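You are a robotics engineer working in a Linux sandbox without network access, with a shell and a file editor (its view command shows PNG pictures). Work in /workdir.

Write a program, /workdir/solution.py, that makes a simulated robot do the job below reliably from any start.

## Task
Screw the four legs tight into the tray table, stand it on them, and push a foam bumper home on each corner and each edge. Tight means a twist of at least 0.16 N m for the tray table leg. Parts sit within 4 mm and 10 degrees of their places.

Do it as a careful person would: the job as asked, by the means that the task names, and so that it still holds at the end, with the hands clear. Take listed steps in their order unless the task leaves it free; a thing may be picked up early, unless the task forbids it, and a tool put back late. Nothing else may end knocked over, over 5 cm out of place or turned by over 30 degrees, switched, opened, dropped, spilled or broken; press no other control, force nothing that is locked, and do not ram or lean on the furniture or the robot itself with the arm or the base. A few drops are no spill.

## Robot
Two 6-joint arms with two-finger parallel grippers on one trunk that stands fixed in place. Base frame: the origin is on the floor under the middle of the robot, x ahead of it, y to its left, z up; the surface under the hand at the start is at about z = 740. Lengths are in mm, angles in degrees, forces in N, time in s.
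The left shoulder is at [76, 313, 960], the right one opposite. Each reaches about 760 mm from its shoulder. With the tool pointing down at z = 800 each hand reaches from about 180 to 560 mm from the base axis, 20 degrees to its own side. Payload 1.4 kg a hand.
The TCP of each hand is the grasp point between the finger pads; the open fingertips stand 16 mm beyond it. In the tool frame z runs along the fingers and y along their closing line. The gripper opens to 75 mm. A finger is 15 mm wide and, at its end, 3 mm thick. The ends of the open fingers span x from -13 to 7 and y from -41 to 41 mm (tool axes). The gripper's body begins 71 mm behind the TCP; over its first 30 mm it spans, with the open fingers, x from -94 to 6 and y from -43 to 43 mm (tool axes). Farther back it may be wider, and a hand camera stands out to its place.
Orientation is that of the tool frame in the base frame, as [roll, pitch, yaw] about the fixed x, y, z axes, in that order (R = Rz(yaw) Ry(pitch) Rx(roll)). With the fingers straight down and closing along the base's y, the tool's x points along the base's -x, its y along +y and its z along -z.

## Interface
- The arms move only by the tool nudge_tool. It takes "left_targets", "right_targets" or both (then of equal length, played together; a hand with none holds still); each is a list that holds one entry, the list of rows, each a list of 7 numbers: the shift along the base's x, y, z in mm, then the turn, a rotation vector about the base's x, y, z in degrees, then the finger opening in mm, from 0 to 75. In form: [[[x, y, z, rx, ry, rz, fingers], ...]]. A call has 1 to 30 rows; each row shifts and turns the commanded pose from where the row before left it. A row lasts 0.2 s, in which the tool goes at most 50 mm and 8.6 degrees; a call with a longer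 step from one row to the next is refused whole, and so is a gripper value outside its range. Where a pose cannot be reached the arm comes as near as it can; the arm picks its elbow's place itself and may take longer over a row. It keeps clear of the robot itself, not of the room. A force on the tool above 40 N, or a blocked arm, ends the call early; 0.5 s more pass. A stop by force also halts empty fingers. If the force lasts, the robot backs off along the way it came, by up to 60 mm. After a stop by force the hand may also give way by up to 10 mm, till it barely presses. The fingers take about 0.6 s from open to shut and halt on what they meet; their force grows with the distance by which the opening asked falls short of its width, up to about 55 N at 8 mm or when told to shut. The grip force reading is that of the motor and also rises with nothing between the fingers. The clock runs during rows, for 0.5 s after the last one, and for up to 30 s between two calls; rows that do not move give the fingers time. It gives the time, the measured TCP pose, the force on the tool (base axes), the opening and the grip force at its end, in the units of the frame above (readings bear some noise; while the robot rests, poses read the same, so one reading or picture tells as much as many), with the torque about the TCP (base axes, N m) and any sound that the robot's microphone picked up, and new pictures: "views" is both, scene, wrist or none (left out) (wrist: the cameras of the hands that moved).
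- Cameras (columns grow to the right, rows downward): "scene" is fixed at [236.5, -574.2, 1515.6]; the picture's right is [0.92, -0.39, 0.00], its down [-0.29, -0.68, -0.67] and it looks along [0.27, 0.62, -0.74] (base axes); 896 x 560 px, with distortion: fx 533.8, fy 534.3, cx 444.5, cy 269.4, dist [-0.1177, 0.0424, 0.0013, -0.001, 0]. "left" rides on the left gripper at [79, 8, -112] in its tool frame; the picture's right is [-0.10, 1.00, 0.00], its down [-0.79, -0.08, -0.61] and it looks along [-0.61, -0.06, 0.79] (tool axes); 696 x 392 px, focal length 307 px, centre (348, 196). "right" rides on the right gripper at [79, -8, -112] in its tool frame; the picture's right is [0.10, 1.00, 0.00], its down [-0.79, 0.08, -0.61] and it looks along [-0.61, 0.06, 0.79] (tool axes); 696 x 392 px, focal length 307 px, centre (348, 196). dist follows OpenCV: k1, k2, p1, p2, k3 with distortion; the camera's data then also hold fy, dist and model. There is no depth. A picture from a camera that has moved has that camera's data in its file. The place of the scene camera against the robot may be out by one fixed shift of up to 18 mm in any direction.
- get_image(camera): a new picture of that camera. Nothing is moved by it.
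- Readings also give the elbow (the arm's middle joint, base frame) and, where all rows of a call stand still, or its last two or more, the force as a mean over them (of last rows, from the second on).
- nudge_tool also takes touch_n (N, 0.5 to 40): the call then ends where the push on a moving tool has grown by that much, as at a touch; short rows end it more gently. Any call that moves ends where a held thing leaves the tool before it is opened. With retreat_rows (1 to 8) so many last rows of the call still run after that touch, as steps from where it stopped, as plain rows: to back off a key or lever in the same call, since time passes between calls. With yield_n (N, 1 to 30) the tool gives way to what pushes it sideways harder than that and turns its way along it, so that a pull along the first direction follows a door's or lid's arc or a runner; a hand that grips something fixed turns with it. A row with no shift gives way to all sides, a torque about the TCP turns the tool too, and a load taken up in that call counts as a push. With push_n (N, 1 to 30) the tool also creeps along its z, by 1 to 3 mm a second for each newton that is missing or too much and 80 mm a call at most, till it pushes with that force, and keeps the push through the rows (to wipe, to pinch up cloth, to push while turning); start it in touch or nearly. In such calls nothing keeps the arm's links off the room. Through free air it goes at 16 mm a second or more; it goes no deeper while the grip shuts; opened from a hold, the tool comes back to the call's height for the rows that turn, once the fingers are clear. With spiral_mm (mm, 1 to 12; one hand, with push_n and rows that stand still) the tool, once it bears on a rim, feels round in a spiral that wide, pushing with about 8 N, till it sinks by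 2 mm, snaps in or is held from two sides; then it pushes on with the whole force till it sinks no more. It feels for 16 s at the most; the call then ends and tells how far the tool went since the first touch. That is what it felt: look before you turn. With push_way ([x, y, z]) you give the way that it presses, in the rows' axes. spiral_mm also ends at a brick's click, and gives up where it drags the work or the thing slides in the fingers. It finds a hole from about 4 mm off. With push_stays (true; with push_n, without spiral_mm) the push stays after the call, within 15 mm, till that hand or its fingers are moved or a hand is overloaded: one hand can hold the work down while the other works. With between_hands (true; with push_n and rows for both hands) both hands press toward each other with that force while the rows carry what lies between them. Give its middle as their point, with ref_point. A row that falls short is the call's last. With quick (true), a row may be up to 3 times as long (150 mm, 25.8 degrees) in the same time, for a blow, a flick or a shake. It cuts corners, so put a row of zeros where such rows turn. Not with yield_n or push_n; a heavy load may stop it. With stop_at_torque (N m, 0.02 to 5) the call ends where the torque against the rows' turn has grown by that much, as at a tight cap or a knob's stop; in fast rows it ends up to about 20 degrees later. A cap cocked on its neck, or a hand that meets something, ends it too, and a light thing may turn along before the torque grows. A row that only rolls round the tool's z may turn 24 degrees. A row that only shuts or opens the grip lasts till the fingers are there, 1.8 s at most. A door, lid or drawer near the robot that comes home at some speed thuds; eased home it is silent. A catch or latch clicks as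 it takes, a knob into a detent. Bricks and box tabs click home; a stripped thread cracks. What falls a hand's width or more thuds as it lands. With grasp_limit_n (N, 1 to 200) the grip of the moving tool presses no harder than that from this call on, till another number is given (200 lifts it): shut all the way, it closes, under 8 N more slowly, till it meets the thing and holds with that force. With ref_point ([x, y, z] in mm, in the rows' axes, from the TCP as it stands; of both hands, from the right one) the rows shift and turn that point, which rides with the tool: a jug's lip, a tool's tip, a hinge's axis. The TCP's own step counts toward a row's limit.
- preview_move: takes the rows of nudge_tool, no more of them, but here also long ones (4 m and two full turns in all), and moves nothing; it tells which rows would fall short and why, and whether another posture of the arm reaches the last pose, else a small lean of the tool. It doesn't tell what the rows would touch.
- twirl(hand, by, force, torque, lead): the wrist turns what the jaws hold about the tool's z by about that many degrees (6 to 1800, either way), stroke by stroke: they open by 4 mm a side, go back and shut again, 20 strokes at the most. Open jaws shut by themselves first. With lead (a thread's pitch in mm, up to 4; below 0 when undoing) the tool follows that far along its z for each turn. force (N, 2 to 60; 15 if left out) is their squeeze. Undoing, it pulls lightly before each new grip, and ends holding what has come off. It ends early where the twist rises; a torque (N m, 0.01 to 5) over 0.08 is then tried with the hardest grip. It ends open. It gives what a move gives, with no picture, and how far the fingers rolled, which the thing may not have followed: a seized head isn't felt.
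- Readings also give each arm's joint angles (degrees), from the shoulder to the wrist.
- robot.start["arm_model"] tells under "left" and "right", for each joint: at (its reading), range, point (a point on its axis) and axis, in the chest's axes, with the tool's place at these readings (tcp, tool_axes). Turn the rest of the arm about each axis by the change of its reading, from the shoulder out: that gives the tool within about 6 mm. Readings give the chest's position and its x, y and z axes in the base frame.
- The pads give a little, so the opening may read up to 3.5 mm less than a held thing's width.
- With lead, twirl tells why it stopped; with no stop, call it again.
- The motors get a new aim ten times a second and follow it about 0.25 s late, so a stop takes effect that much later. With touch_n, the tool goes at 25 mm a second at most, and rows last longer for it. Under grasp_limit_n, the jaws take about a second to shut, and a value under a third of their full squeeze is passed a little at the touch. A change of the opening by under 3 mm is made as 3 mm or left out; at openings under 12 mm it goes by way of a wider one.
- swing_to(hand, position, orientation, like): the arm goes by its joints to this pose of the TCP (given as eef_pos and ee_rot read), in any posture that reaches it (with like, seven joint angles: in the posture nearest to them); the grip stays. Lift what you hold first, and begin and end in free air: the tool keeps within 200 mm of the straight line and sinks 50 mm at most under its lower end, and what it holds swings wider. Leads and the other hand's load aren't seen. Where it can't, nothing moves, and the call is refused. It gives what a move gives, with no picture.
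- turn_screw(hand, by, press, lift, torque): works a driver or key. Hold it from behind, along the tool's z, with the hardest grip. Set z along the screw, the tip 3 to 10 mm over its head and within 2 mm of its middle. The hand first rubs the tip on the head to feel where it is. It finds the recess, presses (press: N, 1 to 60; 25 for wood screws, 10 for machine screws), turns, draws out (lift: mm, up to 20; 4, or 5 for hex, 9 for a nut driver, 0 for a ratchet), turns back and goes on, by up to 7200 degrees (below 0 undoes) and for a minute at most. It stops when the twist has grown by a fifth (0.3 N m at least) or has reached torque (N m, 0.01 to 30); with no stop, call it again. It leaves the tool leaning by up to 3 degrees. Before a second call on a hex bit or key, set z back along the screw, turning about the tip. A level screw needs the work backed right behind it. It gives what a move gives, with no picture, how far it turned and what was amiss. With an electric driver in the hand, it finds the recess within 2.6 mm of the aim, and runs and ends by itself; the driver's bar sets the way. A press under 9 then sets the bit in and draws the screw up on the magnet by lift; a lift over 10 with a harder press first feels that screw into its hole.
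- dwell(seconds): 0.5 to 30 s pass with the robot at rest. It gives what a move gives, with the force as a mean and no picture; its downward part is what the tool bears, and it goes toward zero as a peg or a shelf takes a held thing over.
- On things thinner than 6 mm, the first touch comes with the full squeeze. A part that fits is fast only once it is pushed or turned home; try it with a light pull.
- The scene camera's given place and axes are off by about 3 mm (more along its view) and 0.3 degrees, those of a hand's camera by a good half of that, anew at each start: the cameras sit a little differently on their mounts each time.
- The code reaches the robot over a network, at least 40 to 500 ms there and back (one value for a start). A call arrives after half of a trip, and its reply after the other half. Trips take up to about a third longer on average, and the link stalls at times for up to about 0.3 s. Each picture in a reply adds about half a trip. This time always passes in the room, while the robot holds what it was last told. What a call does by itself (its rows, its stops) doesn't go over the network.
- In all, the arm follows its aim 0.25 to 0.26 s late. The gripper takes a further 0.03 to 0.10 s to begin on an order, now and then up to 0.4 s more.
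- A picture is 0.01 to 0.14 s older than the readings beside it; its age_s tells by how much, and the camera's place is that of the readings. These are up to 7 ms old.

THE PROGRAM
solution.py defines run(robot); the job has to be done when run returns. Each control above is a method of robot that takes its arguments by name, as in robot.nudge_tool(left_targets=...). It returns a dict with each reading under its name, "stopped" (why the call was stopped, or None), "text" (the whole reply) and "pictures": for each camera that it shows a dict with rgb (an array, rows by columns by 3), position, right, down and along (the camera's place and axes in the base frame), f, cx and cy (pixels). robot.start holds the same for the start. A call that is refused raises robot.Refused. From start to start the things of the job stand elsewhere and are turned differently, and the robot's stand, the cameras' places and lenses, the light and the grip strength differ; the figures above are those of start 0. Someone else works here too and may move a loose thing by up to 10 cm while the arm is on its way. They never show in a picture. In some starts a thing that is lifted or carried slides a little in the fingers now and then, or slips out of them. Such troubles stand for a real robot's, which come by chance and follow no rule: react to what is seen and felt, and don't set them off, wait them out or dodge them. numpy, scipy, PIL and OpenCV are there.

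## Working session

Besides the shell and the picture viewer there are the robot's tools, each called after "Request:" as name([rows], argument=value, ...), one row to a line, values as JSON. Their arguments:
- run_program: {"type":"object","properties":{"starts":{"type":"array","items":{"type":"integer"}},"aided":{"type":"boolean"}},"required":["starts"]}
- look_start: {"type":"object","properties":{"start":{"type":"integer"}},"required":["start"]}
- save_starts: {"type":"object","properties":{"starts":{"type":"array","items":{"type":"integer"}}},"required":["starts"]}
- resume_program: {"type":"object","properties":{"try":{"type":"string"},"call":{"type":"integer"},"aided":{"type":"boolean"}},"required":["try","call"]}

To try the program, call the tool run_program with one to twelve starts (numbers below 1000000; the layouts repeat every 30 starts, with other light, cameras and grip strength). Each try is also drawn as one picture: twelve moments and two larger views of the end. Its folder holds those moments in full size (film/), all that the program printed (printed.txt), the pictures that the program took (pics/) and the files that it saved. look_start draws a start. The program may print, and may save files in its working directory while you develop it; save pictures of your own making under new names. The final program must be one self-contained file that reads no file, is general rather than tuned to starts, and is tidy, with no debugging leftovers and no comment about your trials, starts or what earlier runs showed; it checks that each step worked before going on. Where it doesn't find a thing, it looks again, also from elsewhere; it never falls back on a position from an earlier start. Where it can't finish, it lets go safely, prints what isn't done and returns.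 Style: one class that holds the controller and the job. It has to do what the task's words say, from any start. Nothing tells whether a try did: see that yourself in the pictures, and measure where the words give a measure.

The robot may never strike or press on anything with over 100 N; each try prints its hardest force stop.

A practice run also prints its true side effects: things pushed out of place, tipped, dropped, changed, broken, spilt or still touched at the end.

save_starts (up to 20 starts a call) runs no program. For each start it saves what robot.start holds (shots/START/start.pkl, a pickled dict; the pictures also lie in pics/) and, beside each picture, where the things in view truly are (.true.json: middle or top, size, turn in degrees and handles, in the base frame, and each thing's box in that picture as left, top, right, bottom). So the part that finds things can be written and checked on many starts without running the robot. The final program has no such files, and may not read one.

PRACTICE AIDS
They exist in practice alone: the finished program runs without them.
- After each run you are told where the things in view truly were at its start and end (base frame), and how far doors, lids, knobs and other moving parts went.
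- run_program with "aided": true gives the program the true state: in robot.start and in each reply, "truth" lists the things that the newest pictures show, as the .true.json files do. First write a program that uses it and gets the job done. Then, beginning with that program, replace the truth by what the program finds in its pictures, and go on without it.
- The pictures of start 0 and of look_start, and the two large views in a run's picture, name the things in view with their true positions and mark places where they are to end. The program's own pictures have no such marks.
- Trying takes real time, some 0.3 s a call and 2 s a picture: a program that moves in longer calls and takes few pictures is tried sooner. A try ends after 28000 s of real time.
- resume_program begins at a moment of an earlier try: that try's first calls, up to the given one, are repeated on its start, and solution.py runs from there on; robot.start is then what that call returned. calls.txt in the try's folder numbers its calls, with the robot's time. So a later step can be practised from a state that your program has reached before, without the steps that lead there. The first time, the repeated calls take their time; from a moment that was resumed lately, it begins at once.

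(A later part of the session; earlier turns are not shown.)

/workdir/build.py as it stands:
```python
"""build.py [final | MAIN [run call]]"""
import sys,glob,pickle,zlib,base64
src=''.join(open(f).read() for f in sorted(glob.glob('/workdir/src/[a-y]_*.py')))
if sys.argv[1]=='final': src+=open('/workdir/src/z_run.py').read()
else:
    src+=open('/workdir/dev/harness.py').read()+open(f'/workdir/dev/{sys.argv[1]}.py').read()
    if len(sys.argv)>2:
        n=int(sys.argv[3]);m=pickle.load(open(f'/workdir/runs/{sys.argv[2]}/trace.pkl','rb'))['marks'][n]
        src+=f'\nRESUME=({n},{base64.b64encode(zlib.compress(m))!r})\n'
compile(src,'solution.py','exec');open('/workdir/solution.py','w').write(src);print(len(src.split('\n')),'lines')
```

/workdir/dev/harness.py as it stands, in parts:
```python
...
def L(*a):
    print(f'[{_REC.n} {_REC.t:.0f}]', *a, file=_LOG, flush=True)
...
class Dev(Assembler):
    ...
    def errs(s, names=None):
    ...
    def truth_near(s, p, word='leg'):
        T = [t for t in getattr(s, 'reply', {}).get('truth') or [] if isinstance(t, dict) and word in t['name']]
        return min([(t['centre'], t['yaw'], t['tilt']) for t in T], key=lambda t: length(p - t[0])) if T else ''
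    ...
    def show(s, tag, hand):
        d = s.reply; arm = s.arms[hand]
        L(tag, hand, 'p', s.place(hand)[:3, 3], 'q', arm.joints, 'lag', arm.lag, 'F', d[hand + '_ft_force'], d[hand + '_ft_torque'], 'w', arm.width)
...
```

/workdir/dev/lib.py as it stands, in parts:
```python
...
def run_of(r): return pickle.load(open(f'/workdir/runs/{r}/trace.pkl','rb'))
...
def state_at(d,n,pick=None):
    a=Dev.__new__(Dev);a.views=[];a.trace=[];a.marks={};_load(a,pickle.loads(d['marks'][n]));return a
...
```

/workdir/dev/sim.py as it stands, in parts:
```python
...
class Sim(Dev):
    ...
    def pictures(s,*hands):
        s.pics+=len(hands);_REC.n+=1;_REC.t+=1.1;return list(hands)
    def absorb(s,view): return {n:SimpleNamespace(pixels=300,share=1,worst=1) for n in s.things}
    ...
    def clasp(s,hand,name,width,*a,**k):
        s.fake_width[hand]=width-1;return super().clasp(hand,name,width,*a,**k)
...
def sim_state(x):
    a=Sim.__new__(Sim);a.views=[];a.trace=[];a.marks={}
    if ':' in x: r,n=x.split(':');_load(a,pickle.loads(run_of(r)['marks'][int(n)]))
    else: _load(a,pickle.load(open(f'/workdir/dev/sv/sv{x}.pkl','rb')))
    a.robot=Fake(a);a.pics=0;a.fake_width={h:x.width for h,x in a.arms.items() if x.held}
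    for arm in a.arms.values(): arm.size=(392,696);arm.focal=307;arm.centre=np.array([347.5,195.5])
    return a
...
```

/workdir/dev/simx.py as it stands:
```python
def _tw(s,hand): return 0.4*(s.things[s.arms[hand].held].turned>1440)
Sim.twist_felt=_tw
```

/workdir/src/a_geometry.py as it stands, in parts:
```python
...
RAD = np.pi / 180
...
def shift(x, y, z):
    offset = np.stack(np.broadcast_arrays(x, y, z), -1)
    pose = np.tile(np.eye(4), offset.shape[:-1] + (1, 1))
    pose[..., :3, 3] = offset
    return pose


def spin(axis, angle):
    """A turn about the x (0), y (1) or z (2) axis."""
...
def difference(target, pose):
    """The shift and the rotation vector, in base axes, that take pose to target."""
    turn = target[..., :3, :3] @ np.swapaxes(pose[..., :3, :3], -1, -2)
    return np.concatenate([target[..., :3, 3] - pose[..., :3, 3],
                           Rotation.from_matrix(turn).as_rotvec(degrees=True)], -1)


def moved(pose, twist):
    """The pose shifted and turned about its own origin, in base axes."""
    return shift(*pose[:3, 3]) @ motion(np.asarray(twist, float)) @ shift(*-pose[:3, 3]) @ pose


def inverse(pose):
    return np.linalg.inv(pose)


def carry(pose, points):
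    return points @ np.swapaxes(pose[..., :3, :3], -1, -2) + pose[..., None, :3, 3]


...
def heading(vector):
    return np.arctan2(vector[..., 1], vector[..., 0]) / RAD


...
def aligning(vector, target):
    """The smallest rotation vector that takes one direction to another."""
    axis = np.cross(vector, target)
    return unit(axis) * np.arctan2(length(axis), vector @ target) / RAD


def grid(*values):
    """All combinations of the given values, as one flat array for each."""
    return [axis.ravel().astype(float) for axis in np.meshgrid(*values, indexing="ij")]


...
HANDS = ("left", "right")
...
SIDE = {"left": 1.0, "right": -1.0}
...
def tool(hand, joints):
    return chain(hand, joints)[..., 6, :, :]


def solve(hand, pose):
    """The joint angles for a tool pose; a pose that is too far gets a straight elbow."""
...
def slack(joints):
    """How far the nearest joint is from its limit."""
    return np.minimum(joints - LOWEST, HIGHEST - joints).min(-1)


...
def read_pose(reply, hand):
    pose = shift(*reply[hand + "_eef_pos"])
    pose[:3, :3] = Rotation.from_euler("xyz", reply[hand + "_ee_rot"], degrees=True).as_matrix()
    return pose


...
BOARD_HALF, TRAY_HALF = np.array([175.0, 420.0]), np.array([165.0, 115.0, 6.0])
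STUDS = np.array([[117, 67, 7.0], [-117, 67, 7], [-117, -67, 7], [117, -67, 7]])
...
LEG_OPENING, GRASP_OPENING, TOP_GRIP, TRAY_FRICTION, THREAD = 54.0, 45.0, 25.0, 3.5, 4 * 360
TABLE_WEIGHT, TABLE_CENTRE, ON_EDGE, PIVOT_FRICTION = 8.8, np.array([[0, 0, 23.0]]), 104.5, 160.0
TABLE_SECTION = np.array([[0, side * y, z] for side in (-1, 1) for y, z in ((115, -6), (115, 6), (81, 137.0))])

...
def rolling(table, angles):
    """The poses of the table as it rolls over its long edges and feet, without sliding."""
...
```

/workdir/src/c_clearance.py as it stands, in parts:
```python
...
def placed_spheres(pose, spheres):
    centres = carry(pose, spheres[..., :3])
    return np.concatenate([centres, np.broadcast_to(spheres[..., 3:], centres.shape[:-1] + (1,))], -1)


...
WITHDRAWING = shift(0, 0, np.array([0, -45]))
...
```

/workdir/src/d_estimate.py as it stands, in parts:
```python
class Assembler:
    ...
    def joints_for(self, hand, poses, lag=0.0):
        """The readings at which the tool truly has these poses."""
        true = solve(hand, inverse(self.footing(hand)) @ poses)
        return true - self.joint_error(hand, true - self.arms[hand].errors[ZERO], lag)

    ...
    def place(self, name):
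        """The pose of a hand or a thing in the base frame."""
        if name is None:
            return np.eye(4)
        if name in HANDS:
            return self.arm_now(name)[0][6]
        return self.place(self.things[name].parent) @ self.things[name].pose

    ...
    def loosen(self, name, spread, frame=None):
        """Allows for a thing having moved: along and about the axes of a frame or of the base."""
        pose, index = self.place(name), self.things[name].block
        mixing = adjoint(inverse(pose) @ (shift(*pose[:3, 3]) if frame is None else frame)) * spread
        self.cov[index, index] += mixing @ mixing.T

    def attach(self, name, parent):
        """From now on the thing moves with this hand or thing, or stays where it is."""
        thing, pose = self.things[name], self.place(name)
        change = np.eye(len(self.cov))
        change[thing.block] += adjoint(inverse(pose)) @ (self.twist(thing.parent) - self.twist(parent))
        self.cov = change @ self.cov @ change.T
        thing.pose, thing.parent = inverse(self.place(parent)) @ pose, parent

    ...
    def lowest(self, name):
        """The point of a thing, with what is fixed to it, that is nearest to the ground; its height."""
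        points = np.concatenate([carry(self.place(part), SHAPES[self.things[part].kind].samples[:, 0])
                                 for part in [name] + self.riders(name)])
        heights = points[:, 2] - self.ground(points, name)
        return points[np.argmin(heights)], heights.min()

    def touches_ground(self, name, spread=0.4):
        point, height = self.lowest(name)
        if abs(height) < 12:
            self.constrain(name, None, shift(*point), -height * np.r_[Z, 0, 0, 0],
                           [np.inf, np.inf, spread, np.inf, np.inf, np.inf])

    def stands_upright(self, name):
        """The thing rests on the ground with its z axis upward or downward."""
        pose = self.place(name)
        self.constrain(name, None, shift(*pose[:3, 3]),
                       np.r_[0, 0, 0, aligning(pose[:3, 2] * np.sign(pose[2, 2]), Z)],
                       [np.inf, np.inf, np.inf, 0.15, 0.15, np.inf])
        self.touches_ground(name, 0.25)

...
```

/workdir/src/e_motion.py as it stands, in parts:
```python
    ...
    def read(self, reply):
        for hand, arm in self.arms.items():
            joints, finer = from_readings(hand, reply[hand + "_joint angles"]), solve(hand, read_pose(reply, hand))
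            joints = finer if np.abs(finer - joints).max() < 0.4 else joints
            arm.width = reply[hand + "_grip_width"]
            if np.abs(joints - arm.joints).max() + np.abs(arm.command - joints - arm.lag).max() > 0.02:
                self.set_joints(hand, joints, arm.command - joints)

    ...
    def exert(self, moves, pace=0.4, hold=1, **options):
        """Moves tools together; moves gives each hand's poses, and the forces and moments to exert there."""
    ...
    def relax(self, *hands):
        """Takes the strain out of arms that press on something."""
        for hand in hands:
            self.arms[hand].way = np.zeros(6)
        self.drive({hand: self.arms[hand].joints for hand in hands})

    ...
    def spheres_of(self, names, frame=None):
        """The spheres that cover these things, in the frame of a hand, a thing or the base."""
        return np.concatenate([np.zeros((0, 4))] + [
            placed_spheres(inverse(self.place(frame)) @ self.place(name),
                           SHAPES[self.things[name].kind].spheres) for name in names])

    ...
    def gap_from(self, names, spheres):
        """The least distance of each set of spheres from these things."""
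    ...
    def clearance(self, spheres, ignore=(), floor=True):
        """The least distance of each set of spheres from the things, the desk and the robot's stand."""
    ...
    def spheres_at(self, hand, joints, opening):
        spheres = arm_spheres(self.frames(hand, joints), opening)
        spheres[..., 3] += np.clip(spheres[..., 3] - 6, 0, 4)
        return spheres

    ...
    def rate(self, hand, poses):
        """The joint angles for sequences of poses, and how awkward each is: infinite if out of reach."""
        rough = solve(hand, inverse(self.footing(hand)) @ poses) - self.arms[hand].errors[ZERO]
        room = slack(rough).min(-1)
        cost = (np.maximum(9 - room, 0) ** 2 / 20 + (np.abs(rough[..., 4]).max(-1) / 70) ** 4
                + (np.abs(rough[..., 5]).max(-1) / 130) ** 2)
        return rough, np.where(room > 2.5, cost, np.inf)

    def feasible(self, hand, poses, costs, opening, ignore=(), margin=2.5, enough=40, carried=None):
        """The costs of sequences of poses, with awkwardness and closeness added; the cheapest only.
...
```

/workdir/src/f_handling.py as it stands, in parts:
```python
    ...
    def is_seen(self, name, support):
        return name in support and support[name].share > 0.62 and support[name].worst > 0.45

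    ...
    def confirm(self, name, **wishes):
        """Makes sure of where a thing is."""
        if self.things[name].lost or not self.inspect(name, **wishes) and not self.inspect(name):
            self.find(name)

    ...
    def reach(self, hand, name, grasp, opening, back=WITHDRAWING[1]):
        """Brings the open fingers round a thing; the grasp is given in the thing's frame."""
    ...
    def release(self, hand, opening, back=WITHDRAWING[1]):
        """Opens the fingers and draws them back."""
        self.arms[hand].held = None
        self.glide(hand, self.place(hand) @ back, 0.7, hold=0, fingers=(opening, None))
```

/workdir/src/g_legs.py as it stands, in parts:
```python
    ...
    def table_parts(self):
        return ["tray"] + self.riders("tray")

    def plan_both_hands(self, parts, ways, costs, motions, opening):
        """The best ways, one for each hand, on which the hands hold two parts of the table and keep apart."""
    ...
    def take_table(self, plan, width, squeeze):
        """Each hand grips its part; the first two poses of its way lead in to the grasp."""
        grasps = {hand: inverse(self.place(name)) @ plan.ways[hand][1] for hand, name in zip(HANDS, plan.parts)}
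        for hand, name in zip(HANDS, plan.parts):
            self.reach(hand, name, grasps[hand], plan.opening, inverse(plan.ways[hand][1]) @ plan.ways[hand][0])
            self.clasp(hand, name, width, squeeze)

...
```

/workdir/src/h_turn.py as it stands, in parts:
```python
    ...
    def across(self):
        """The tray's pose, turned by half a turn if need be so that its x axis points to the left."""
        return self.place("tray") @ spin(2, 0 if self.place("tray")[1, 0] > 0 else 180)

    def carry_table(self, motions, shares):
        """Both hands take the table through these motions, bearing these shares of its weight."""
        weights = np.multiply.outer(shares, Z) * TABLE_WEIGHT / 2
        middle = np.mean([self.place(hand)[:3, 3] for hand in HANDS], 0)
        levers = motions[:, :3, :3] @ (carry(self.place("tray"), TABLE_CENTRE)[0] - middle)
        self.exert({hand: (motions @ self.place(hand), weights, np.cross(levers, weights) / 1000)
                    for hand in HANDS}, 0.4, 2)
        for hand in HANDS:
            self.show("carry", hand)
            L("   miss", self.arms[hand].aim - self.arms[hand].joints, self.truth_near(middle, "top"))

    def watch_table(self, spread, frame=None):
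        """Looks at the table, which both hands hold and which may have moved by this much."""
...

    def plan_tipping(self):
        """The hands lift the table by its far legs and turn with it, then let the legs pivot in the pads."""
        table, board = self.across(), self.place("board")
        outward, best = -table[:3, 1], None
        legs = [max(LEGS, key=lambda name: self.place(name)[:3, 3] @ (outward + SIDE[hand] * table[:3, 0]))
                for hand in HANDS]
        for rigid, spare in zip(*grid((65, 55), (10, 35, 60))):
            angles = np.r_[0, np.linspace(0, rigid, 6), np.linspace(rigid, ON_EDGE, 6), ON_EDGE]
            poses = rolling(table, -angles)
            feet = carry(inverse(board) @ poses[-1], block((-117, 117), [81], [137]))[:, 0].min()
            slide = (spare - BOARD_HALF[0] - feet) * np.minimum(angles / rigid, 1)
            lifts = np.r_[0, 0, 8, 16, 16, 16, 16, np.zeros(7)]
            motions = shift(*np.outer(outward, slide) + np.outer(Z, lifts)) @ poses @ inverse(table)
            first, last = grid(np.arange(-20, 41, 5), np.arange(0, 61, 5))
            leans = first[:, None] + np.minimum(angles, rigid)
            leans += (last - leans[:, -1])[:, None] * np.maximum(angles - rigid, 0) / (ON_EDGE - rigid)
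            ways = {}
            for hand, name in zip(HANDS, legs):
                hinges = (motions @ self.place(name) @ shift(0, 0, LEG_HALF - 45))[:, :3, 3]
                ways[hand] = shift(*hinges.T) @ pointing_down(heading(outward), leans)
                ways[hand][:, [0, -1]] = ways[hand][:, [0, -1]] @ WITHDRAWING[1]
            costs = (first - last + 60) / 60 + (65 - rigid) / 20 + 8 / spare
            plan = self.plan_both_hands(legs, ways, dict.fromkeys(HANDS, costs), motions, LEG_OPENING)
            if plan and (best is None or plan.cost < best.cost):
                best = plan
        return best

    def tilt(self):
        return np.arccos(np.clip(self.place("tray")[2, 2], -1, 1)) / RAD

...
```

```bash
cd /workdir; cut -c1-220 runs/019_start22/log.txt | head -70
```

```text
[211 0] plan 1.9286818428662484 [array([-10.,  55.,  40.]), array([-5., 60., 40.])] [359.   21.  858.8]
[211 0] MARK tip_onto_edge 
[213 715]   look left innov 0.6 0.16 
[215 719]   grip left 0 -> 29.2 56.0
[217 726]   look right innov 0.8 0.24 le3:380/0.58/0.56
[219 730]   grip right 0 -> 29.2 55.9
[221 740] carry left p [402.3 144.1 967.2] q [-38.1 -11.3 129.8   5.3 -30.1 -21.7] lag [-0.7 -1.6 -1.4 -7.9 -1.9 -1.8] F [3.1, 1.0, -4.9] [0.02, 0.19, -0.44] w 29.2
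[221 740]    miss [-0.7  0.2  1.2  0.9  1.2 -2.3] ([451.0, 13.0, 890.0], -92.0, 71)
[221 740] carry right p [392.7 -93.3 977.9] q [ 45.9  -6.4 127.3   6.8  42.8  32.3] lag [ 0.5 -2.1  0.  -6.4  3.3  0.7] F [1.0, -0.3, -2.4] [0.17, 0.26, 0.47] w 29.2
[221 740]    miss [ 0.6  0.6  0.4  2.2 -0.6  1.1] ([451.0, 13.0, 890.0], -92.0, 71)
[222 742]   look left innov 0.0 0.0 try:632/0.88/0.75 le3:120/0.80/0.55 try(array([ 0.8,  5. , -3.5]), -92.0, 71)
[222 742]   look right innov 1.5 0.28 try:686/0.97/0.95 try(array([ 1.7,  2.1, -0.4]), -92.0, 71)
[222 742]    table [458.3  22.8 887. ] 71.2392589496431 {'try': (array([ 1.7,  2.1, -0.4]), -92.0, 71)}
[223 745] carry left p [400.5 140.7 939.6] q [-38.   -8.6 134.4  -0.3 -29.5 -21.4] lag [ 0.3  2.2  0.1 -2.1 -1.2  0.4] F [0.0, -0.1, 2.4] [0.09, 0.23, -0.09] w 29.2
[223 745]    miss [-0.1  0.2  1.4 -2.5 -0.6 -0.2] ([446.0, 14.0, 858.0], -92.0, 68)
[223 745] carry right p [392.  -90.  946.5] q [ 45.7  -3.6 132.2   0.1  42.3  32.7] lag [-0.3  1.   1.3 -1.8  0.6 -0.8] F [-0.4, -0.4, 2.7] [0.06, 0.23, 0.13] w 29.2
[223 745]    miss [ 0.1  0.2  0.5 -0.9  0.5 -0.3] ([446.0, 14.0, 858.0], -92.0, 68)
[225 750] tip left p [344.6 142.3 931.5] q [-43.  -15.  135.6  14.5 -28.1 -28.4] lag [ 0.1  0.7  0.5  2.1 -0.7 -0.9] F [2.0, -2.9, 1.6] [0.17, -0.11, -0.06] w 29.5
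[225 750]    miss [ 5.8  1.9 -4.7  0.2 -1.5  1.5] ([414.0, 16.0, 862.0], -92.0, 84)
[225 750] tip right p [337.1 -88.5 938.2] q [ 50.5  -8.5 130.8  19.1  38.4  44. ] lag [ 0.3  0.4  0.   2.6 -1.1 -0. ] F [-1.7, -0.4, 2.5] [0.08, -0.15, -0.02] w 29.5
[225 750]    miss [ 2.5  0.6 -4.6 -1.5 -0.7 -0.5] ([414.0, 16.0, 862.0], -92.0, 84)
[226 751]   look left innov 0.8 0.19 le3:160/0.85/0.53 le4:152/0.63/0.59
[226 751]   look right innov 3.5 0.74 le2:62/0.52/0.35
[226 751]    table [419.8  23.8 860.4] 85.13247259753926 {'try': (array([-0.2,  0.4, -0.9]), -92.0, 85)}
[227 754] tip left p [304.1 144.9 914.8] q [-47.8 -17.7 138.1  22.  -28.  -35.4] lag [ 0.1 -0.4  0.2  0.4 -0.4 -0.1] F [2.9, -2.0, -3.1] [0.02, -0.04, 0.02] w 29.5
[227 754]    miss [ 2.  -0.  -2.  -0.1 -1.  -0.3] ([388.0, 17.0, 860.0], -92.0, 97)
[227 754] tip right p [294.4 -89.6 921.5] q [ 53.9 -10.2 131.7  27.9  34.3  51.7] lag [ 0.2 -0.3  1.2  0.8  0.1  0.4] F [1.1, 1.1, 0.4] [0.01, -0.12, 0.12] w 29.5
[227 754]    miss [ 0.6 -0.2 -3.7 -1.2 -0.7 -0.3] ([388.0, 17.0, 860.0], -92.0, 97)
[228 755]   look left innov 0.3 0.2 le1:235/0.83/0.53 le2:193/0.78/0.59 le3:152/0.81/0.52 le4:303/0.59/0.59
[228 755]   look right innov 1.0 0.19 
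[228 755]    table [392.6  24.5 859.9] 97.41345430923441 {'try': (array([-1.4,  0.4, -1.1]), -92.0, 97)}
[229 759] tip left p [285.3 145.1 905.6] q [-51.  -18.8 140.2  24.1 -29.3 -40. ] lag [ 0.1 -0.5 -0.1  0.  -0.4 -0. ] F [2.8, -1.7, -2.2] [0.02, -0.04, -0.02] w 29.5
[229 759]    miss [-1.4  0.1 -3.5 -0.   0.1 -0.8] ([374.0, 18.0, 857.0], -92.0, 103)
[229 759] tip right p [275.9 -88.8 911.6] q [ 55.8 -10.4 132.8  30.1  32.7  55. ] lag [ 0.1  1.4  1.5  0.2 -0.1  0.8] F [-0.6, -1.4, 3.4] [0.09, -0.13, 0.11] w 29.5
[229 759]    miss [-3.  -1.  -4.2 -0.4  0.2 -0.2] ([374.0, 18.0, 857.0], -92.0, 103)
[230 760]   look left innov 0.3 0.09 le1:269/0.92/0.53 le3:137/0.77/0.48 le4:378/0.53/0.47
[230 760]   look right innov 0.7 0.05 sh2:61/0.65/0.37
[230 760]    table [378.9  25.7 858.5] 102.87671349551077 {'try': (array([-0.9,  0.7, -0.3]), -92.0, 103)}
[235 772]   look right innov 0.5 0.19 le2:40/0.11/0.23
[235 772] MARK end
```

```bash
cd /workdir; sed -i 's/PIVOT_FRICTION = 8.8,/PIVOT_FRICTION = 7.6,/' src/a_geometry.py; cat >> src/h_turn.py <<'E'

    def plan_standing(self):
        """The hands pinch the slab's short edges, lift the table off its edge and turn it onto its feet."""
        table, board, best = self.across(), self.place("board"), None
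        shares = np.r_[0, 0, np.linspace(0, 1, 7), 1, 1]
        lifts = np.r_[0, 0, np.full(7, 16), 0, 0]
        poses = shift(0, 0, lifts) @ rolling(table, -shares * (180 - self.tilt()))
        spot, angle, roll = grid(np.arange(-90, 91, 15), np.arange(-60, 61, 10), (90, -90))
        pinches = shift(TRAY_HALF[0] - 12, spot, 0) @ spin(2, angle) @ spin(1, -90) @ spin(2, roll)
        for x, y in zip(*grid(board[0, 3] + np.array([-60, -20, 20, 60]), board[1, 3] + np.array([-60, 0, 60]))):
            slide = np.outer([x, y] - poses[-1, :2, 3], shares)
            motions = shift(*slide, 0) @ poses @ inverse(table)
            legs = placed_spheres(motions, self.spheres_of(self.table_parts()))
            if self.clearance(legs, self.table_parts(), floor=False).min() < 5:
                continue
            ways = {}
            for hand in HANDS:
                ways[hand] = motions @ (table @ spin(2, 90 - 90 * SIDE[hand]) @ pinches)[:, None]
                ways[hand][:, [0, -1]] = ways[hand][:, [0, -1]] @ WITHDRAWING[1]
            costs = np.abs(spot) / 40 + (angle / 50) ** 2 + np.hypot(x - 400, y) / 100
            plan = self.plan_both_hands(["tray"] * 2, ways, dict.fromkeys(HANDS, costs), motions, GRASP_OPENING)
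            L("   try", x, y, plan and plan.cost)
            if plan and (best is None or plan.cost < best.cost):
                best = plan
        return best

    def tip_onto_feet(self, plan):
        self.take_table(plan, 12, 200)
        self.attach("tray", "left")
        self.carry_table(plan.motions[1:6], [0.5, 1, 1, 1, 1])
        self.watch_table((2, 1, 2, 1, 2, 1), self.place("left"))
        self.carry_table(plan.motions[6:9] @ inverse(plan.motions[5]), np.ones(3))
        self.watch_table((2, 1, 2, 1, 2, 1), self.place("left"))
        now = self.place("tray")
        level = moved(now, np.r_[0, 0, TABLE_HEIGHT - now[2, 3], aligning(-now[:3, 2], Z)])
        self.carry_table(shift(0, 0, np.array([6, 0, -2])) @ level @ inverse(now), [1, 0.5, 0])
        self.attach("tray", None)
        self.loosen("tray", (3, 3, 5, 2, 2, 1))
        self.stands_upright("tray")
        self.relax(*HANDS)
        for hand in HANDS:
            self.release(hand, GRASP_OPENING)
        self.confirm("tray")
E
sed -i 's/^TABLE_SECTION = /TABLE_HEIGHT = BOARD_TOP + 137.3\nTABLE_SECTION = /' src/a_geometry.py
cat > dev/m_t2.py <<'E'
def main(a):
    p=a.plan_standing()
    if p is None: raise SystemExit('no plan')
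    L('plan',p.cost,[(inverse(a.place('tray'))@p.ways[h][1])[:3,2:].T for h in HANDS],(p.motions[-1]@a.place('tray'))[:3,3])
    for h in HANDS: L(a.joints_for(h,p.ways[h]))
    a.tip_onto_feet(p)
E
python3 dev/sim.py m_t2 019_start22:235 -v
```

```text
   try 298.0654377710472 -42.92813237027566 None
   try 298.0654377710472 17.07186762972434 None
   try 298.0654377710472 77.07186762972434 None
   try 338.0654377710472 -42.92813237027566 None
   try 338.0654377710472 17.07186762972434 None
   try 338.0654377710472 77.07186762972434 None
   try 378.0654377710472 -42.92813237027566 None
   try 378.0654377710472 17.07186762972434 None
   try 378.0654377710472 77.07186762972434 None
   try 418.0654377710472 -42.92813237027566 None
   try 418.0654377710472 17.07186762972434 None
   try 418.0654377710472 77.07186762972434 None
Traceback (most recent call last):
  File "/workdir/dev/sim.py", line 42, in <module>
    try: main(a)
         ~~~~^^^
  File "<string>", line 3, in main
SystemExit: no plan

== 019_start22:235 calls 0 pics 0 t 0 cpu 0
```

```bash
cd /workdir; cat > dev/x.py <<'E'
exec(open('/workdir/dev/sim.py').read())
a=sim_state('019_start22:235');self=a
table, board, best = self.across(), self.place("board"), None
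shares = np.r_[0, 0, np.linspace(0, 1, 7), 1, 1]
lifts = np.r_[0, 0, np.full(7, 16), 0, 0]
poses = shift(0, 0, lifts) @ rolling(table, -shares * (180 - self.tilt()))
spot, angle, roll = grid(np.arange(-105, 106, 15), np.arange(-70, 71, 10), (90, -90))
pinches = shift(TRAY_HALF[0] - 12, spot, 0) @ spin(2, angle) @ spin(1, -90) @ spin(2, roll)
for x,y in ((380,17),(440,17),(500,17)):
    slide = np.outer([x, y] - poses[-1, :2, 3], shares)
    motions = shift(*slide, 0) @ poses @ inverse(table)
    for hand in HANDS:
        W = motions @ (table @ spin(2, 90 - 90 * SIDE[hand]) @ pinches)[:, None]
        W[:, [0, -1]] = W[:, [0, -1]] @ WITHDRAWING[1]
        J,c=a.rate(hand,W);room=slack(J).min(-1)
        print(x,hand,np.isfinite(c).sum())
        for i in np.argsort(-room)[:3]:
            sp=a.spheres_at(hand,J[i],45)
            print('  ',spot[i],angle[i],roll[i],room[i].round(),J[i,0],J[i,5],J[i,-1],a.clearance(sp,a.table_parts()).min().round(),a.gap_from(a.table_parts(),placed_spheres(inverse(motions),sp)).min().round())
E
python3 dev/x.py
```

```text
380 left 0
   105.0 -20.0 -90.0 -5.0 [ 14.2  63.9 103.6  36.2  68.6 -44.3] [  5.4  46.5 117.8 -26.3  75.4 -74.1] [ 11.1  53.8 121.2 -92.8  82.8 -92.7] -70.0 10.0
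   90.0 -20.0 -90.0 -8.0 [ 14.4  60.9 105.7  37.5  68.5 -43.8] [  5.6  43.3 121.1 -25.8  75.6 -73.3] [ 11.6  52.8 125.  -95.9  83.3 -93. ] -55.0 10.0
   105.0 -30.0 -90.0 -10.0 [ 13.2  52.6 115.5  19.5  61.  -59.3] [  5.   40.6 126.4 -36.   65.4 -80.7] [ 11.   50.7 131.1 -97.7  72.7 -90.8] -53.0 9.0
380 right 0
   -105.0 20.0 90.0 2.0 [ -8.6  58.2 115.8  10.8 -68.7  71.9] [ -1.6  46.8 122.2 -41.9 -68.3  92.9] [ -8.5  51.6 123.7 -86.  -75.2  92.7] -70.0 11.0
   -105.0 10.0 90.0 -1.0 [ -8.8  69.8 101.8  33.5 -77.3  52.3] [ -1.6  52.9 114.8 -40.7 -78.3  93. ] [ -8.2  54.9 113.5 -78.7 -84.8  92.5] -85.0 11.0
   -90.0 10.0 90.0 -1.0 [ -8.8  66.7 104.3  34.5 -77.3  51.9] [ -1.6  49.9 118.6 -41.4 -78.3  93. ] [ -8.4  53.4 117.7 -81.3 -85.1  92.4] -70.0 11.0
440 left 1
   105.0 -20.0 -90.0 3.0 [ 14.2  63.9 103.6  36.2  68.6 -44.3] [  5.   50.1 109.5 -22.9  75.2 -75.3] [  9.6  59.2 104.5 -81.   81.3 -92.2] -70.0 8.0
   90.0 -20.0 -90.0 2.0 [ 14.4  60.9 105.7  37.5  68.5 -43.8] [  5.2  46.9 113.1 -22.6  75.3 -74.7] [  9.9  57.6 108.9 -84.   81.7 -92.3] -55.0 8.0
   105.0 -30.0 -90.0 1.0 [ 13.2  52.6 115.5  19.5  61.  -59.3] [  4.6  44.1 118.4 -32.1  65.1 -81.4] [  9.4  55.  115.6 -86.4  71.1 -90.7] -53.0 8.0
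440 right 6
   -105.0 20.0 90.0 10.0 [ -8.6  58.2 115.8  10.8 -68.7  71.9] [ -1.5  50.  113.9 -37.  -68.2  93.1] [ -7.4  57.2 107.1 -75.  -74.   92.8] -70.0 10.0
   -90.0 20.0 90.0 10.0 [ -8.7  54.9 117.8  12.3 -68.7  71.7] [ -1.5  46.9 117.6 -37.6 -68.2  93.1] [ -7.6  55.6 111.5 -77.8 -74.2  92.8] -55.0 10.0
   -75.0 20.0 90.0 7.0 [ -8.7  51.6 119.6  14.  -68.7  71.4] [ -1.5  43.8 121.1 -37.9 -68.2  93.1] [ -7.8  54.2 115.7 -80.6 -74.5  92.8] -40.0 4.0
500 left 11
   105.0 -30.0 -90.0 13.0 [ 13.2  52.6 115.5  19.5  61.  -59.3] [  4.3  47.9 109.9 -27.9  64.9 -81.9] [  8.1  61.4  97.8 -75.   69.9 -90.6] -53.0 5.0
   90.0 -30.0 -90.0 10.0 [ 13.4  49.4 117.1  21.4  60.9 -59. ] [  4.4  44.7 113.4 -27.9  65.  -81.6] [  8.5  59.6 102.5 -77.9  70.2 -90.7] -38.0 6.0
   75.0 -30.0 -90.0 7.0 [ 13.6  46.2 118.4  23.5  60.9 -58.6] [  4.6  41.5 116.8 -27.8  65.1 -81.3] [  8.8  57.9 107.  -80.7  70.5 -90.7] -24.0 5.0
500 right 20
   -105.0 30.0 90.0 17.0 [ -7.2  48.8 124.3   1.9 -59.1  81.5] [ -0.7  47.6 112.6 -34.1 -57.6  94.1] [ -5.9  59.9 100.2 -70.8 -62.5  92.9] -53.0 9.0
   -90.0 30.0 90.0 14.0 [ -7.3  45.4 125.8   3.9 -59.1  81.3] [ -0.7  44.4 116.2 -34.5 -57.6  94.1] [ -6.   58.1 104.8 -73.7 -62.7  92.9] -38.0 9.0
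   -75.0 30.0 90.0 11.0 [ -7.3  41.9 127.2   6.1 -59.1  81.2] [ -0.6  41.2 119.6 -34.8 -57.5  94.1] [ -6.2  56.4 109.3 -76.5 -62.8  92.9] -26.0 5.0
```

```bash
cd /workdir; python3 - <<'E'
p='/workdir/src/h_turn.py';s=open(p).read()
s=s[:s.index('    def plan_standing')]
old=s[s.index('    def carry_table'):s.index('    def plan_tipping')]
s=s.replace(old,'''    def holders(self):
        return [hand for hand in HANDS if self.arms[hand].held]

    def carry_table(self, motions, shares):
        """The hands that hold the table take it through these motions, bearing these shares of its weight."""
        hands = self.holders()
        weights = np.multiply.outer(shares, Z) * TABLE_WEIGHT / len(hands)
        middle = np.mean([self.place(hand)[:3, 3] for hand in hands], 0)
        levers = motions[:, :3, :3] @ (carry(self.place("tray"), TABLE_CENTRE)[0] - middle)
        self.exert({hand: (motions @ self.place(hand), weights, np.cross(levers, weights) / 1000)
                    for hand in hands}, 0.4, 2)
        for hand in hands:
            self.show("carry", hand)
            L("   miss", self.arms[hand].aim - self.arms[hand].joints, self.arms[hand].load, self.truth_near(middle, "top"))

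    def watch_table(self, spread, frame=None):
        """Looks at the table, which is being held and may have moved by this much."""
        self.loosen("tray", spread, frame)
        if min(self.arms[hand].width for hand in self.holders()) < 4:
            raise RuntimeError("the table slipped out of the fingers")
        supports = [self.absorb(view) for view in self.pictures(*self.holders())]
        L("   table", self.place("tray")[:3, 3], np.arccos(self.place("tray")[2, 2]) / RAD, self.errs(["tray"]), self.lowest("tray"))
        return any(self.is_seen("tray", support) for support in supports)

''')
s+='''    def plan_standing(self):
        """One hand pinches the slab's top edge, carries the table to its place and rolls it onto its feet."""
        table, board = self.across(), self.place("board")
        table = table @ spin(2, 0 if table[2, 1] < 0 else 180)
        angles = np.r_[np.full(4, self.tilt()), 115, 125, 135, 145, 152, 160, 180, 180]
        shares, lifts = np.r_[0, 0, 0, 0.25, 0.5, 0.75, 0.95, np.ones(5)], np.r_[0, 0, 40, 45, 45, 35, 15, np.zeros(5)]
        poses = shift(0, 0, lifts) @ rolling(table, self.tilt() - angles)
        spot, angle, roll = grid((-25, 0, 25), np.arange(-50, 51, 10), (90, -90))
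        pinches = shift(spot, 14 - TRAY_HALF[1], 0) @ spin(2, angle - 90) @ spin(1, -90) @ spin(2, roll)
        x, y, turn = grid(board[0, 3] + np.arange(-75, 76, 25), board[1, 3] + np.arange(-90, 91, 30),
                          np.arange(-90, 91, 15))
        wishes = np.hypot(x - 400, y) / 100 + np.abs(turn) / 90
        parts, best = self.table_parts(), None
        spheres = self.spheres_of(parts)[::2]
        for count, i in enumerate(np.argsort(wishes)):
            if best and wishes[i] + 2 > best.cost:
                break
            turned = poses.copy()
            turned[:, :3, :3] = (spin(2, turn[i] * shares) @ poses)[:, :3, :3]
            path = carry(spin(2, turn[i]), poses[:, :3, 3] - poses[-1, :3, 3])[:, :2] + [x[i], y[i]]
            turned[:, :2, 3] = poses[0, :2, 3] + np.outer(shares, path[7] - poses[0, :2, 3])
            turned[7:, :2, 3] = path[7:]
            motions = turned @ inverse(table)
            feet = carry(inverse(board) @ turned[-1], STUDS)[:, :2]
            if ((np.abs(feet) > BOARD_HALF - 25).any()
                    or self.clearance(placed_spheres(motions[2:], spheres), parts, floor=False).min() < 8):
                continue
            ways = motions @ (table @ pinches)[:, None]
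            ways[:, -2:, :3, :3] = ways[:, -3:-2, :3, :3]
            ways[:, [0, -1]] = ways[:, [0, -1]] @ WITHDRAWING[1]
            for hand in HANDS:
                costs = self.feasible(hand, ways, wishes[i] + np.abs(spot) / 25 + (angle / 50) ** 2,
                                      GRASP_OPENING, parts, 3, 10, (parts, motions))
                if costs.min() < (best.cost if best else np.inf):
                    best = SimpleNamespace(hand=hand, way=ways[np.argmin(costs)], poses=motions @ self.place("tray"),
                                           cost=costs.min())
        return best

    def tip_onto_feet(self, plan):
        hand = plan.hand
        self.reach(hand, "tray", inverse(plan.poses[0]) @ plan.way[1], GRASP_OPENING)
        self.clasp(hand, "tray", 12)
        self.attach("tray", hand)
        for steps, shares in (([1, 2], [0.5, 1]), ([3, 4], [1, 1]), ([5, 6], [1, 1]), ([7, 8, 9], [0.5, 0.2, 0.3])):
            self.carry_table(plan.poses[steps] @ inverse(self.place("tray")), shares)
            self.watch_table((2, 0.5, 2, 1, 2, 1), self.place(hand))
        self.attach("tray", None)
        self.touches_ground("tray")
        table = self.place("tray")
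        table = table @ spin(2, 0 if table[2, 1] < 0 else 180)
        motions = rolling(table, (self.tilt() - 180) * np.linspace(0.25, 1, 4)) @ inverse(table)
        tools = np.tile(self.place(hand), (4, 1, 1))
        tools[:, :3, 3] = (motions @ tools)[:, :3, 3] + np.outer([1, 0.6, 0.2, 0], 8 * Z)
        self.exert({hand: (tools, np.outer([1, 1, 1, 0], 3 * Z))}, 0.3, 2, fingers=(38, None))
        self.things["tray"].pose = motions[-1] @ self.place("tray")
        self.loosen("tray", (5, 5, 3, 2, 2, 3))
        self.stands_upright("tray")
        self.release(hand, GRASP_OPENING + 5)
        self.confirm("tray")
'''
open(p,'w').write(s)
E
cat > dev/m_t2.py <<'E'
def main(a):
    p=a.plan_standing()
    if p is None: raise SystemExit('no plan')
    L('plan',p.hand,p.cost,(inverse(a.place('tray'))@p.way[1])[:3,2:].T,p.poses[-1][:3,3],heading(p.poses[-1][:3,0]))
    L(a.joints_for(p.hand,p.way))
    a.tip_onto_feet(p)
E
python3 dev/sim.py m_t2 019_start22:235 -v
```

```text
plan right 1.372110413110343 [[   0.5    0.9    0. ]
 [   0.  -101.8   -0.2]] [408.1 -12.9 883. ] 88.68637902960957
[[ 46.6   7.8  95.3  43.5  -9.2 -39.5]
 [ 47.9  13.2  97.5  35.7  -8.5 -38.4]
 [ 47.8  12.9  88.8  44.7  -8.6 -38.5]
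 [ 43.7  16.   83.7  47.4 -10.7 -42.1]
 [ 44.8   9.8  92.2  38.   -3.5 -45.5]
 [ 45.3   5.3 103.1  24.9   2.3 -49.9]
 [ 46.2   2.8 116.8   6.7   7.9 -54.7]
 [ 49.3   2.6 130.1 -13.8  14.9 -59.1]
 [ 54.9   1.9 139.7 -27.5  22.5 -61.5]
 [ 61.5   5.9 148.8 -46.5  31.3 -65.5]
 [ 71.3  17.3 155.3 -61.9  40.4 -61. ]
 [ 78.4   7.2 161.4 -55.1  46.9 -57. ]]
MARK tip_onto_feet 
  grip right 0 -> 11 [0, 0, 0]
carry right p [352.9  25.4 996.7] q [ 47.9  12.7  88.6  44.3  -8.5 -38.6] lag [-0.4 -4.1 -2.3 -9.   0.1 -1.6] F [0, 0, 0] [0, 0, 0] w 11
   miss [ 0.  0.  0.  0. -0.  0.] [ 0.  -2.3 -2.  -9.3  0.4 -1.1] 
   table [378.2  24.2 898.9] 104.11151206275542 {} (array([ 398.8, -139.3,  786.4]), np.float64(40.35211710400631))
carry right p [ 391.1    6.8 1013.4] q [ 45.1   9.6  92.1  37.3  -3.2 -45.7] lag [ -0.   -4.2  -1.1 -13.6   2.8  -3.2] F [0, 0, 0] [0, 0, 0] w 11
   miss [ 0.  0.  0.  0. -0.  0.] [  0.   -2.4  -2.2 -12.7   2.5  -2.6] 
   table [434.4   5.2 922.2] 114.96573655236223 {} (array([ 342.6, -108.2,  791.3]), np.float64(45.31268159393346))
carry right p [413.3  -9.9 985.9] q [ 46.4   2.6 116.7   5.6   8.4 -55.1] lag [ -0.   -4.4  -1.4 -19.2   5.5  -5.7] F [0, 0, 0] [0, 0, 0] w 11
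   miss [0. 0. 0. 0. 0. 0.] [  0.   -2.5  -2.5 -18.3   5.2  -5.1] 
   table [485.2 -12.  915. ] 134.96890451107458 {} (array([ 442.8, -127.8,  761.3]), np.float64(15.329943856056957))
carry right p [354.3 -10.4 936. ] q [ 61.7   6.2 148.7 -46.8  31.6 -65.7] lag [-0.   0.2  0.4 -6.6  1.9 -2.7] F [0, 0, 0] [0, 0, 0] w 11
   miss [ 0.  0.  0.  0. -0.  0.] [ 0.  -0.7 -0.6 -5.7  1.6 -2.2] 
   table [449.5 -13.  902.1] 159.9717246620048 {} (array([ 474.8, -131.5,  745.7]), np.float64(-0.33210937873661805))
== 019_start22:235 calls 17 pics 6 t 42 cpu 1
```

```bash
cd /workdir; python3 build.py m_t2 019_start22 235
```

```text
2107 lines
```

Request:
resume_program(try="019_start22", call=235, aided=true)

```text
start 22: the program ran to its end; ended at 797 s after 9 calls; force stops 0; side effects: tray top is still touched; tray leg4 does not stay where it was left; tray leg3 does not stay where it was left; tray leg2 does not stay where it was left; tray leg1 does not stay where it was left; tray top does not stay where it was left; picture: runs/020_start22/film.png
truly, at the start (base frame, mm): tray table top middle [360.0, 10.0, 760.0], turned -90.0 degrees; tray table leg middle [498.0, 287.0, 761.0], turned 95.0 degrees; tray table leg middle [468.0, 377.0, 761.0], turned -96.0 degrees; tray table leg middle [446.0, 215.0, 811.0], turned 16.0 degrees; tray table leg middle [507.0, 191.0, 762.0], turned -177.0 degrees; corner bumper middle [321.0, 244.0, 762.0], turned 45.0 degrees; corner bumper middle [321.0, 344.0, 762.0], turned 45.0 degrees; corner bumper middle [231.0, 244.0, 762.0], turned 45.0 degrees; corner bumper middle [231.0, 344.0, 762.0], turned 45.0 degrees; long edge bumper middle [360.0, -211.0, 762.0], turned 0.0 degrees; short edge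 bumper middle [280.0, -336.0, 762.0], turned 0.0 degrees; long edge bumper middle [360.0, -273.0, 762.0], turned 0.0 degrees; short edge bumper middle [440.0, -336.0, 762.0], turned 0.0 degrees; work board middle [360.0, 10.0, 743.0], turned -90.0 degrees; tray table leaflet middle [710.0, 101.0, 873.0], turned -87.0 degrees
truly, at the end (base frame, mm): tray table top middle [411.0, -15.0, 880.0], turned -91.0 degrees; tray table leg middle [376.0, 95.0, 785.0], turned -85.0 degrees; tray table leg middle [370.0, -138.0, 804.0], turned -84.0 degrees; tray table leg middle [330.0, 107.0, 910.0], turned 94.0 degrees; tray table leg middle [324.0, -126.0, 930.0], turned -78.0 degrees; corner bumper middle [321.0, 244.0, 762.0], turned 45.0 degrees; corner bumper middle [321.0, 344.0, 762.0], turned 45.0 degrees; corner bumper middle [231.0, 244.0, 762.0], turned 45.0 degrees; corner bumper middle [231.0, 344.0, 762.0], turned 45.0 degrees; long edge bumper middle [360.0, -211.0, 762.0], turned 0.0 degrees; short edge bumper middle [280.0, -336.0, 762.0], turned 0.0 degrees; long edge bumper middle [360.0, -273.0, 762.0], turned 0.0 degrees; short edge bumper middle [440.0, -336.0, 762.0], turned 0.0 degrees; work board middle [360.0, 10.0, 743.0], turned -90.0 degrees; tray table leaflet middle [710.0, 101.0, 873.0], turned -87.0 degrees

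  File "solution.py", line 1849, in carry_table
    self.exert({hand: (motions @ self.place(hand), weights, np.cross(levers, weights) / 1000)
    ~~~~~~~~~~^^^^^^^^^^^^^^^^^^^^^^^^^^^^^^^^^^^^^^^^^^^^^^^^^^^^^^^^^^^^^^^^^^^^^^^^^^^^^^^
                for hand in hands}, 0.4, 2)
                ^^^^^^^^^^^^^^^^^^^^^^^^^^^
  File "solution.py", line 1214, in exert
    self.drive(paths, pace, hold, loads, **options)
    ~~~~~~~~~~^^^^^^^^^^^^^^^^^^^^^^^^^^^^^^^^^^^^^
  File "solution.py", line 1167, in drive
    raise RuntimeError(f"a move was stopped: {stopped}")
RuntimeError: a move was stopped: stopped in row 13 (right hand): the arm was blocked; the commanded pose is now the measured one

calls 244 time 796.8 cpu 1 wall 28
```

```bash
cd /workdir; cut -c1-250 runs/020_start22/log.txt | head -70
```

```text
[235 0] plan right 1.372110413110343 [[   0.5    0.9    0. ]
 [   0.  -101.8   -0.2]] [408.1 -12.9 883. ] 88.68637902960957
[235 0] [[ 46.6   7.8  95.3  43.5  -9.2 -39.5]
 [ 47.9  13.2  97.5  35.7  -8.5 -38.4]
 [ 47.8  12.9  88.8  44.7  -8.6 -38.5]
 [ 43.7  16.   83.7  47.4 -10.7 -42.1]
 [ 44.8   9.8  92.2  38.   -3.5 -45.5]
 [ 45.3   5.3 103.1  24.9   2.3 -49.9]
 [ 46.2   2.8 116.8   6.7   7.9 -54.7]
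 [ 49.3   2.6 130.1 -13.8  14.9 -59.1]
 [ 54.9   1.9 139.7 -27.5  22.5 -61.5]
 [ 61.5   5.9 148.8 -46.5  31.3 -65.5]
 [ 71.3  17.3 155.3 -61.9  40.4 -61. ]
 [ 78.4   7.2 161.4 -55.1  46.9 -57. ]]
[235 0] MARK tip_onto_feet 
[238 783]   look right innov 1.0 0.22 le4:225/0.78/0.60
[240 787]   grip right 0 -> 11.9 55.7
[241 790] carry right p [363.   31.9 997.4] q [ 47.5  12.6  89.6  40.5  -8.5 -38.9] lag [-0.2 -3.9 -3.1 -5.4 -0.  -1.3] F [-0.4, -0.6, -10.2] [-0.04, 0.03, 0.0] w 11.9
[241 790]    miss [ 0.  -0.4 -0.8  3.8 -0.1  0.1] [ 0.  -2.3 -2.  -9.4  0.2 -1. ] ([386.0, 33.0, 900.0], -91.0, 107)
[242 791]   look right innov 1.7 0.37 try:263/1.00/1.00 le4:251/0.75/0.56 try(array([ 0.4, -2.1, -1.2]), -91.0, 107)
[242 791]    table [391.8  38.1 901. ] 106.2635942598662 {'try': (array([ 0.4, -2.1, -1.2]), -91.0, 107)} (array([281.3, -72.3, 779.9]), np.float64(33.87424991015223))
[243 796] STOPPED stopped in row 13 (right hand): the arm was blocked; the commanded pose is now the measured one
[244 797] FAILED tip_onto_feet a move was stopped: stopped in row 13 (right hand): the arm was blocked; the commanded pose is now the measured one
[244 797] Traceback (most recent call last):
  File "solution.py", line 2093, in run
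    try: main(a)
         ~~~~^^^
  File "solution.py", line 2104, in main
    a.tip_onto_feet(p)
    ~~~~~~~~~~~~~~~^^^
  File "solution.py", line 2077, in method
    try: return getattr(Assembler, name)(s, *a, **k)
                ~~~~~~~~~~~~~~~~~~~~~~~~^^^^^^^^^^^^
  File "solution.py", line 1979, in tip_onto_feet
    self.carry_table(plan.poses[steps] @ inverse(self.place("tray")), shares)
    ~~~~~~~~~~~~~~~~^^^^^^^^^^^^^^^^^^^^^^^^^^^^^^^^^^^^^^^^^^^^^^^^^^^^^^^^^
  File "solution.py", line 1849, in carry_table
    self.exert({hand: (motions @ self.place(hand), weights, np.cross(levers, weights) / 1000)
    ~~~~~~~~~~^^^^^^^^^^^^^^^^^^^^^^^^^^^^^^^^^^^^^^^^^^^^^^^^^^^^^^^^^^^^^^^^^^^^^^^^^^^^^^^
                for hand in hands}, 0.4, 2)
                ^^^^^^^^^^^^^^^^^^^^^^^^^^^
  File "solution.py", line 1214, in exert
    self.drive(paths, pace, hold, loads, **options)
    ~~~~~~~~~~^^^^^^^^^^^^^^^^^^^^^^^^^^^^^^^^^^^^^
  File "solution.py", line 1167, in drive
    raise RuntimeError(f"a move was stopped: {stopped}")
RuntimeError: a move was stopped: stopped in row 13 (right hand): the arm was blocked; the commanded pose is now the measured one

[244 797] MARK end
```

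```bash
cd /workdir; cat > dev/x.py <<'E'
exec(open('/workdir/dev/lib.py').read())
d=run_of('020_start22');h='right'
a=state_at(d,235);P=tool(h,a.arms[h].command)
for c in d['calls']:
    name,k=c['call'];E=read_pose(c,h)
    rows=k.get(h+'_targets',[[]])[0]
    for i,r in enumerate(rows):
        P=moved(P,r[:6])
        if c['n']==243: print('   ',i+1,np.array(r),P[:3,3],solve(h,P))
    print(c['n'],c['time'],len(rows),E[:3,3],solve(h,E),'cmd-meas',difference(P,E),c[h+'_ft_force'],c[h+'_ft_torque'])
    if c['n']==243: print(c['text'])
E
python3 dev/x.py; grep -rh "STOPPED" runs/*/log.txt | cut -c1-200 | sort | uniq | head -20
```

```text
236 776.7 0 [411.  -61.  946.4] [ 19.9  35.6  72.9  64.2 -32.7  24.7] cmd-meas [-0.3 -0.2  7.9  0.7 -1.5 -0. ] [3.8, -0.2, 0.9] [0.02, 0.03, -0.02]
237 781.7 20 [ 345.9   -3.2 1005.9] [ 46.1   7.2  95.5  43.6  -9.6 -39.9] cmd-meas [-1.6  0.4  3.8  0.6 -1.1 -0.3] [2.5, 1.5, 0.7] [0.0, 0.03, 0.03]
238 782.8 1 [ 345.9   -3.2 1005.8] [ 46.1   7.2  95.5  43.6  -9.6 -39.9] cmd-meas [-1.6  0.4  3.9  0.6 -1.1 -0.3] [3.0, 2.6, 1.0] [0.01, 0.01, 0.01]
239 785.6 7 [352.2  21.4 964.7] [ 48.1  12.8  98.1  35.4  -8.3 -38.3] cmd-meas [ -1.8   1.7 -12.4  -0.9   0.5  -0.2] [-0.4, -0.8, 2.4] [-0.01, 0.03, 0.04]
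240 786.9 1 [351.9  21.5 964.4] [ 48.1  12.9  98.1  35.4  -8.4 -38.3] cmd-meas [ -1.5   1.6 -12.1  -0.9   0.4  -0.2] [-1.2, -2.1, 2.1] [0.21, -0.18, 0.15]
241 790.2 12 [ 365.5   29.4 1010.4] [ 47.5  12.6  89.6  40.5  -8.5 -38.9] cmd-meas [17.7 15.5 65.3  8.7 -9.2  0.7] [-0.4, -0.6, -10.2] [-0.04, 0.03, 0.0]
242 791.3 1 [ 365.6   29.5 1010.7] [ 47.5  12.6  89.6  40.5  -8.4 -38.9] cmd-meas [17.6 15.4 65.   8.7 -9.1  0.8] [-0.6, -0.4, -10.2] [-0.02, 0.0, -0.03]
    1 [  5.8   0.1 -20.9  -2.8   1.8   0.9   0. ] [ 389.    45.  1054.8] [ 46.6  11.7  85.6  36.5  -9.3 -41.7]
    2 [ 8.5 -4.8 -0.3 -0.9  0.   0.4  0. ] [ 397.5   40.2 1054.4] [ 45.3  12.9  83.8  38.1 -10.2 -43.4]
    3 [15.2 -4.9  3.  -0.2 -0.9 -0.7  0. ] [ 412.7   35.3 1057.4] [ 43.6  14.3  81.6  38.6 -10.4 -44.7]
    4 [ 8.3 -5.1 21.5  2.  -5.  -1.9  0. ] [ 421.    30.2 1079. ] [ 43.4  11.5  83.4  34.7  -7.8 -45. ]
    5 [-0.8  3.8  5.7  0.3 -2.5  0.1  0. ] [ 420.3   34.  1084.7] [ 44.4  10.5  84.6  32.5  -6.2 -45.6]
    6 [ 2.4 -1.3  5.   0.2 -2.2 -0.5  0. ] [ 422.7   32.7 1089.7] [ 44.6   9.6  85.8  30.6  -4.8 -46.3]
    7 [ 2.2 -1.5  5.2  0.2 -2.2 -0.5  0. ] [ 425.    31.2 1094.9] [ 44.8   8.7  87.   28.7  -3.4 -47.1]
    8 [ 2.  -1.6  5.3  0.2 -2.1 -0.6  0. ] [ 427.    29.6 1100.2] [ 45.    7.8  88.2  26.8  -2.  -47.8]
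    9 [ 1.4 -1.8  4.9  0.2 -1.9 -0.5  0. ] [ 428.3   27.8 1105.1] [ 45.3   6.9  89.4  25.   -0.7 -48.4]
    10 [-0.  -1.5  2.8  0.1 -1.2 -0.3  0. ] [ 428.3   26.2 1107.9] [ 45.4   6.1  90.4  23.9   0.2 -48.9]
    11 [-1.2 -0.8  0.1 -0.  -0.2  0.   0. ] [ 427.1   25.5 1107.9] [ 45.5   5.8  90.8  23.7   0.3 -48.9]
    12 [-0.9  0.  -1.  -0.1  0.3  0.1  0. ] [ 426.2   25.5 1106.9] [ 45.5   5.8  90.8  24.    0.1 -48.8]
    13 [0. 0. 0. 0. 0. 0. 0.] [ 426.2   25.5 1106.9] [ 45.5   5.8  90.8  24.    0.1 -48.8]
243 795.6 13 [ 398.3    5.7 1011.4] [ 45.   11.6  92.4  36.6  -2.9 -46.1] cmd-meas [ 27.9  19.8  95.5  11.4 -16.9   0. ] [-0.8, 0.1, -7.1] [0.04, 0.14, 0.0]
time: 795.6
left_eef_pos: [228.1, 422.4, 1060.3]
left_ee_rot: [-179.7, 15.4, -145.0]
left_ft_force: [0.3, -0.2, 0.3]
left_ft_torque: [-0.03, 0.04, 0.02]
left_grip_width: 63.7
left_finger_force: 0.1
left_joint angles: [-36.3, -15.3, 0.0, 98.4, 81.5, 89.4, -1.2]
left_elbow: [20.1, 271.0, 1215.1]
right_eef_pos: [398.3, 5.7, 1011.4]
right_ee_rot: [-150.8, 27.9, -80.4]
right_ft_force: [-0.8, 0.1, -7.1]
right_ft_torque: [0.04, 0.14, 0.0]
right_grip_width: 11.9
right_finger_force: 55.8
right_joint angles: [45.0, 11.6, 0.0, 92.5, 36.5, 87.1, -46.1]
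right_elbow: [112.0, -248.0, 1218.9]
right joints allow a turn about the tool's z of: [170.0, -70.0]
chest position: [0.2, 0.0, 960.2]
chest axes: [[1.0, 0.0, -0.0001], [0.0, 1.0, 0.0], [0.0001, 0.0, 1.0]]
stops so far: 1
stopped in row 13 (right hand): the arm was blocked; the commanded pose is now the measured one
244 796.8 0 [384.4  -5.  988.1] [ 45.1  12.6  93.7  40.1  -3.5 -45.5] cmd-meas [ 41.8  30.5 118.8  14.9 -21.7   0.2] [-0.2, 0.7, -7.7] [0.05, 0.07, 0.01]
[164 532] STOPPED stopped in row 15 (right hand): the held thing left the tool; the commanded pose is now the measured one
[243 796] STOPPED stopped in row 13 (right hand): the arm was blocked; the commanded pose is now the measured one
[37 138] STOPPED the grip shut on nothing
[39 142] STOPPED the jaws are shut, and hold nothing
[82 287] STOPPED stopped in row 23 (left hand): the torque grew by the amount asked; the commanded pose is now the measured one
```

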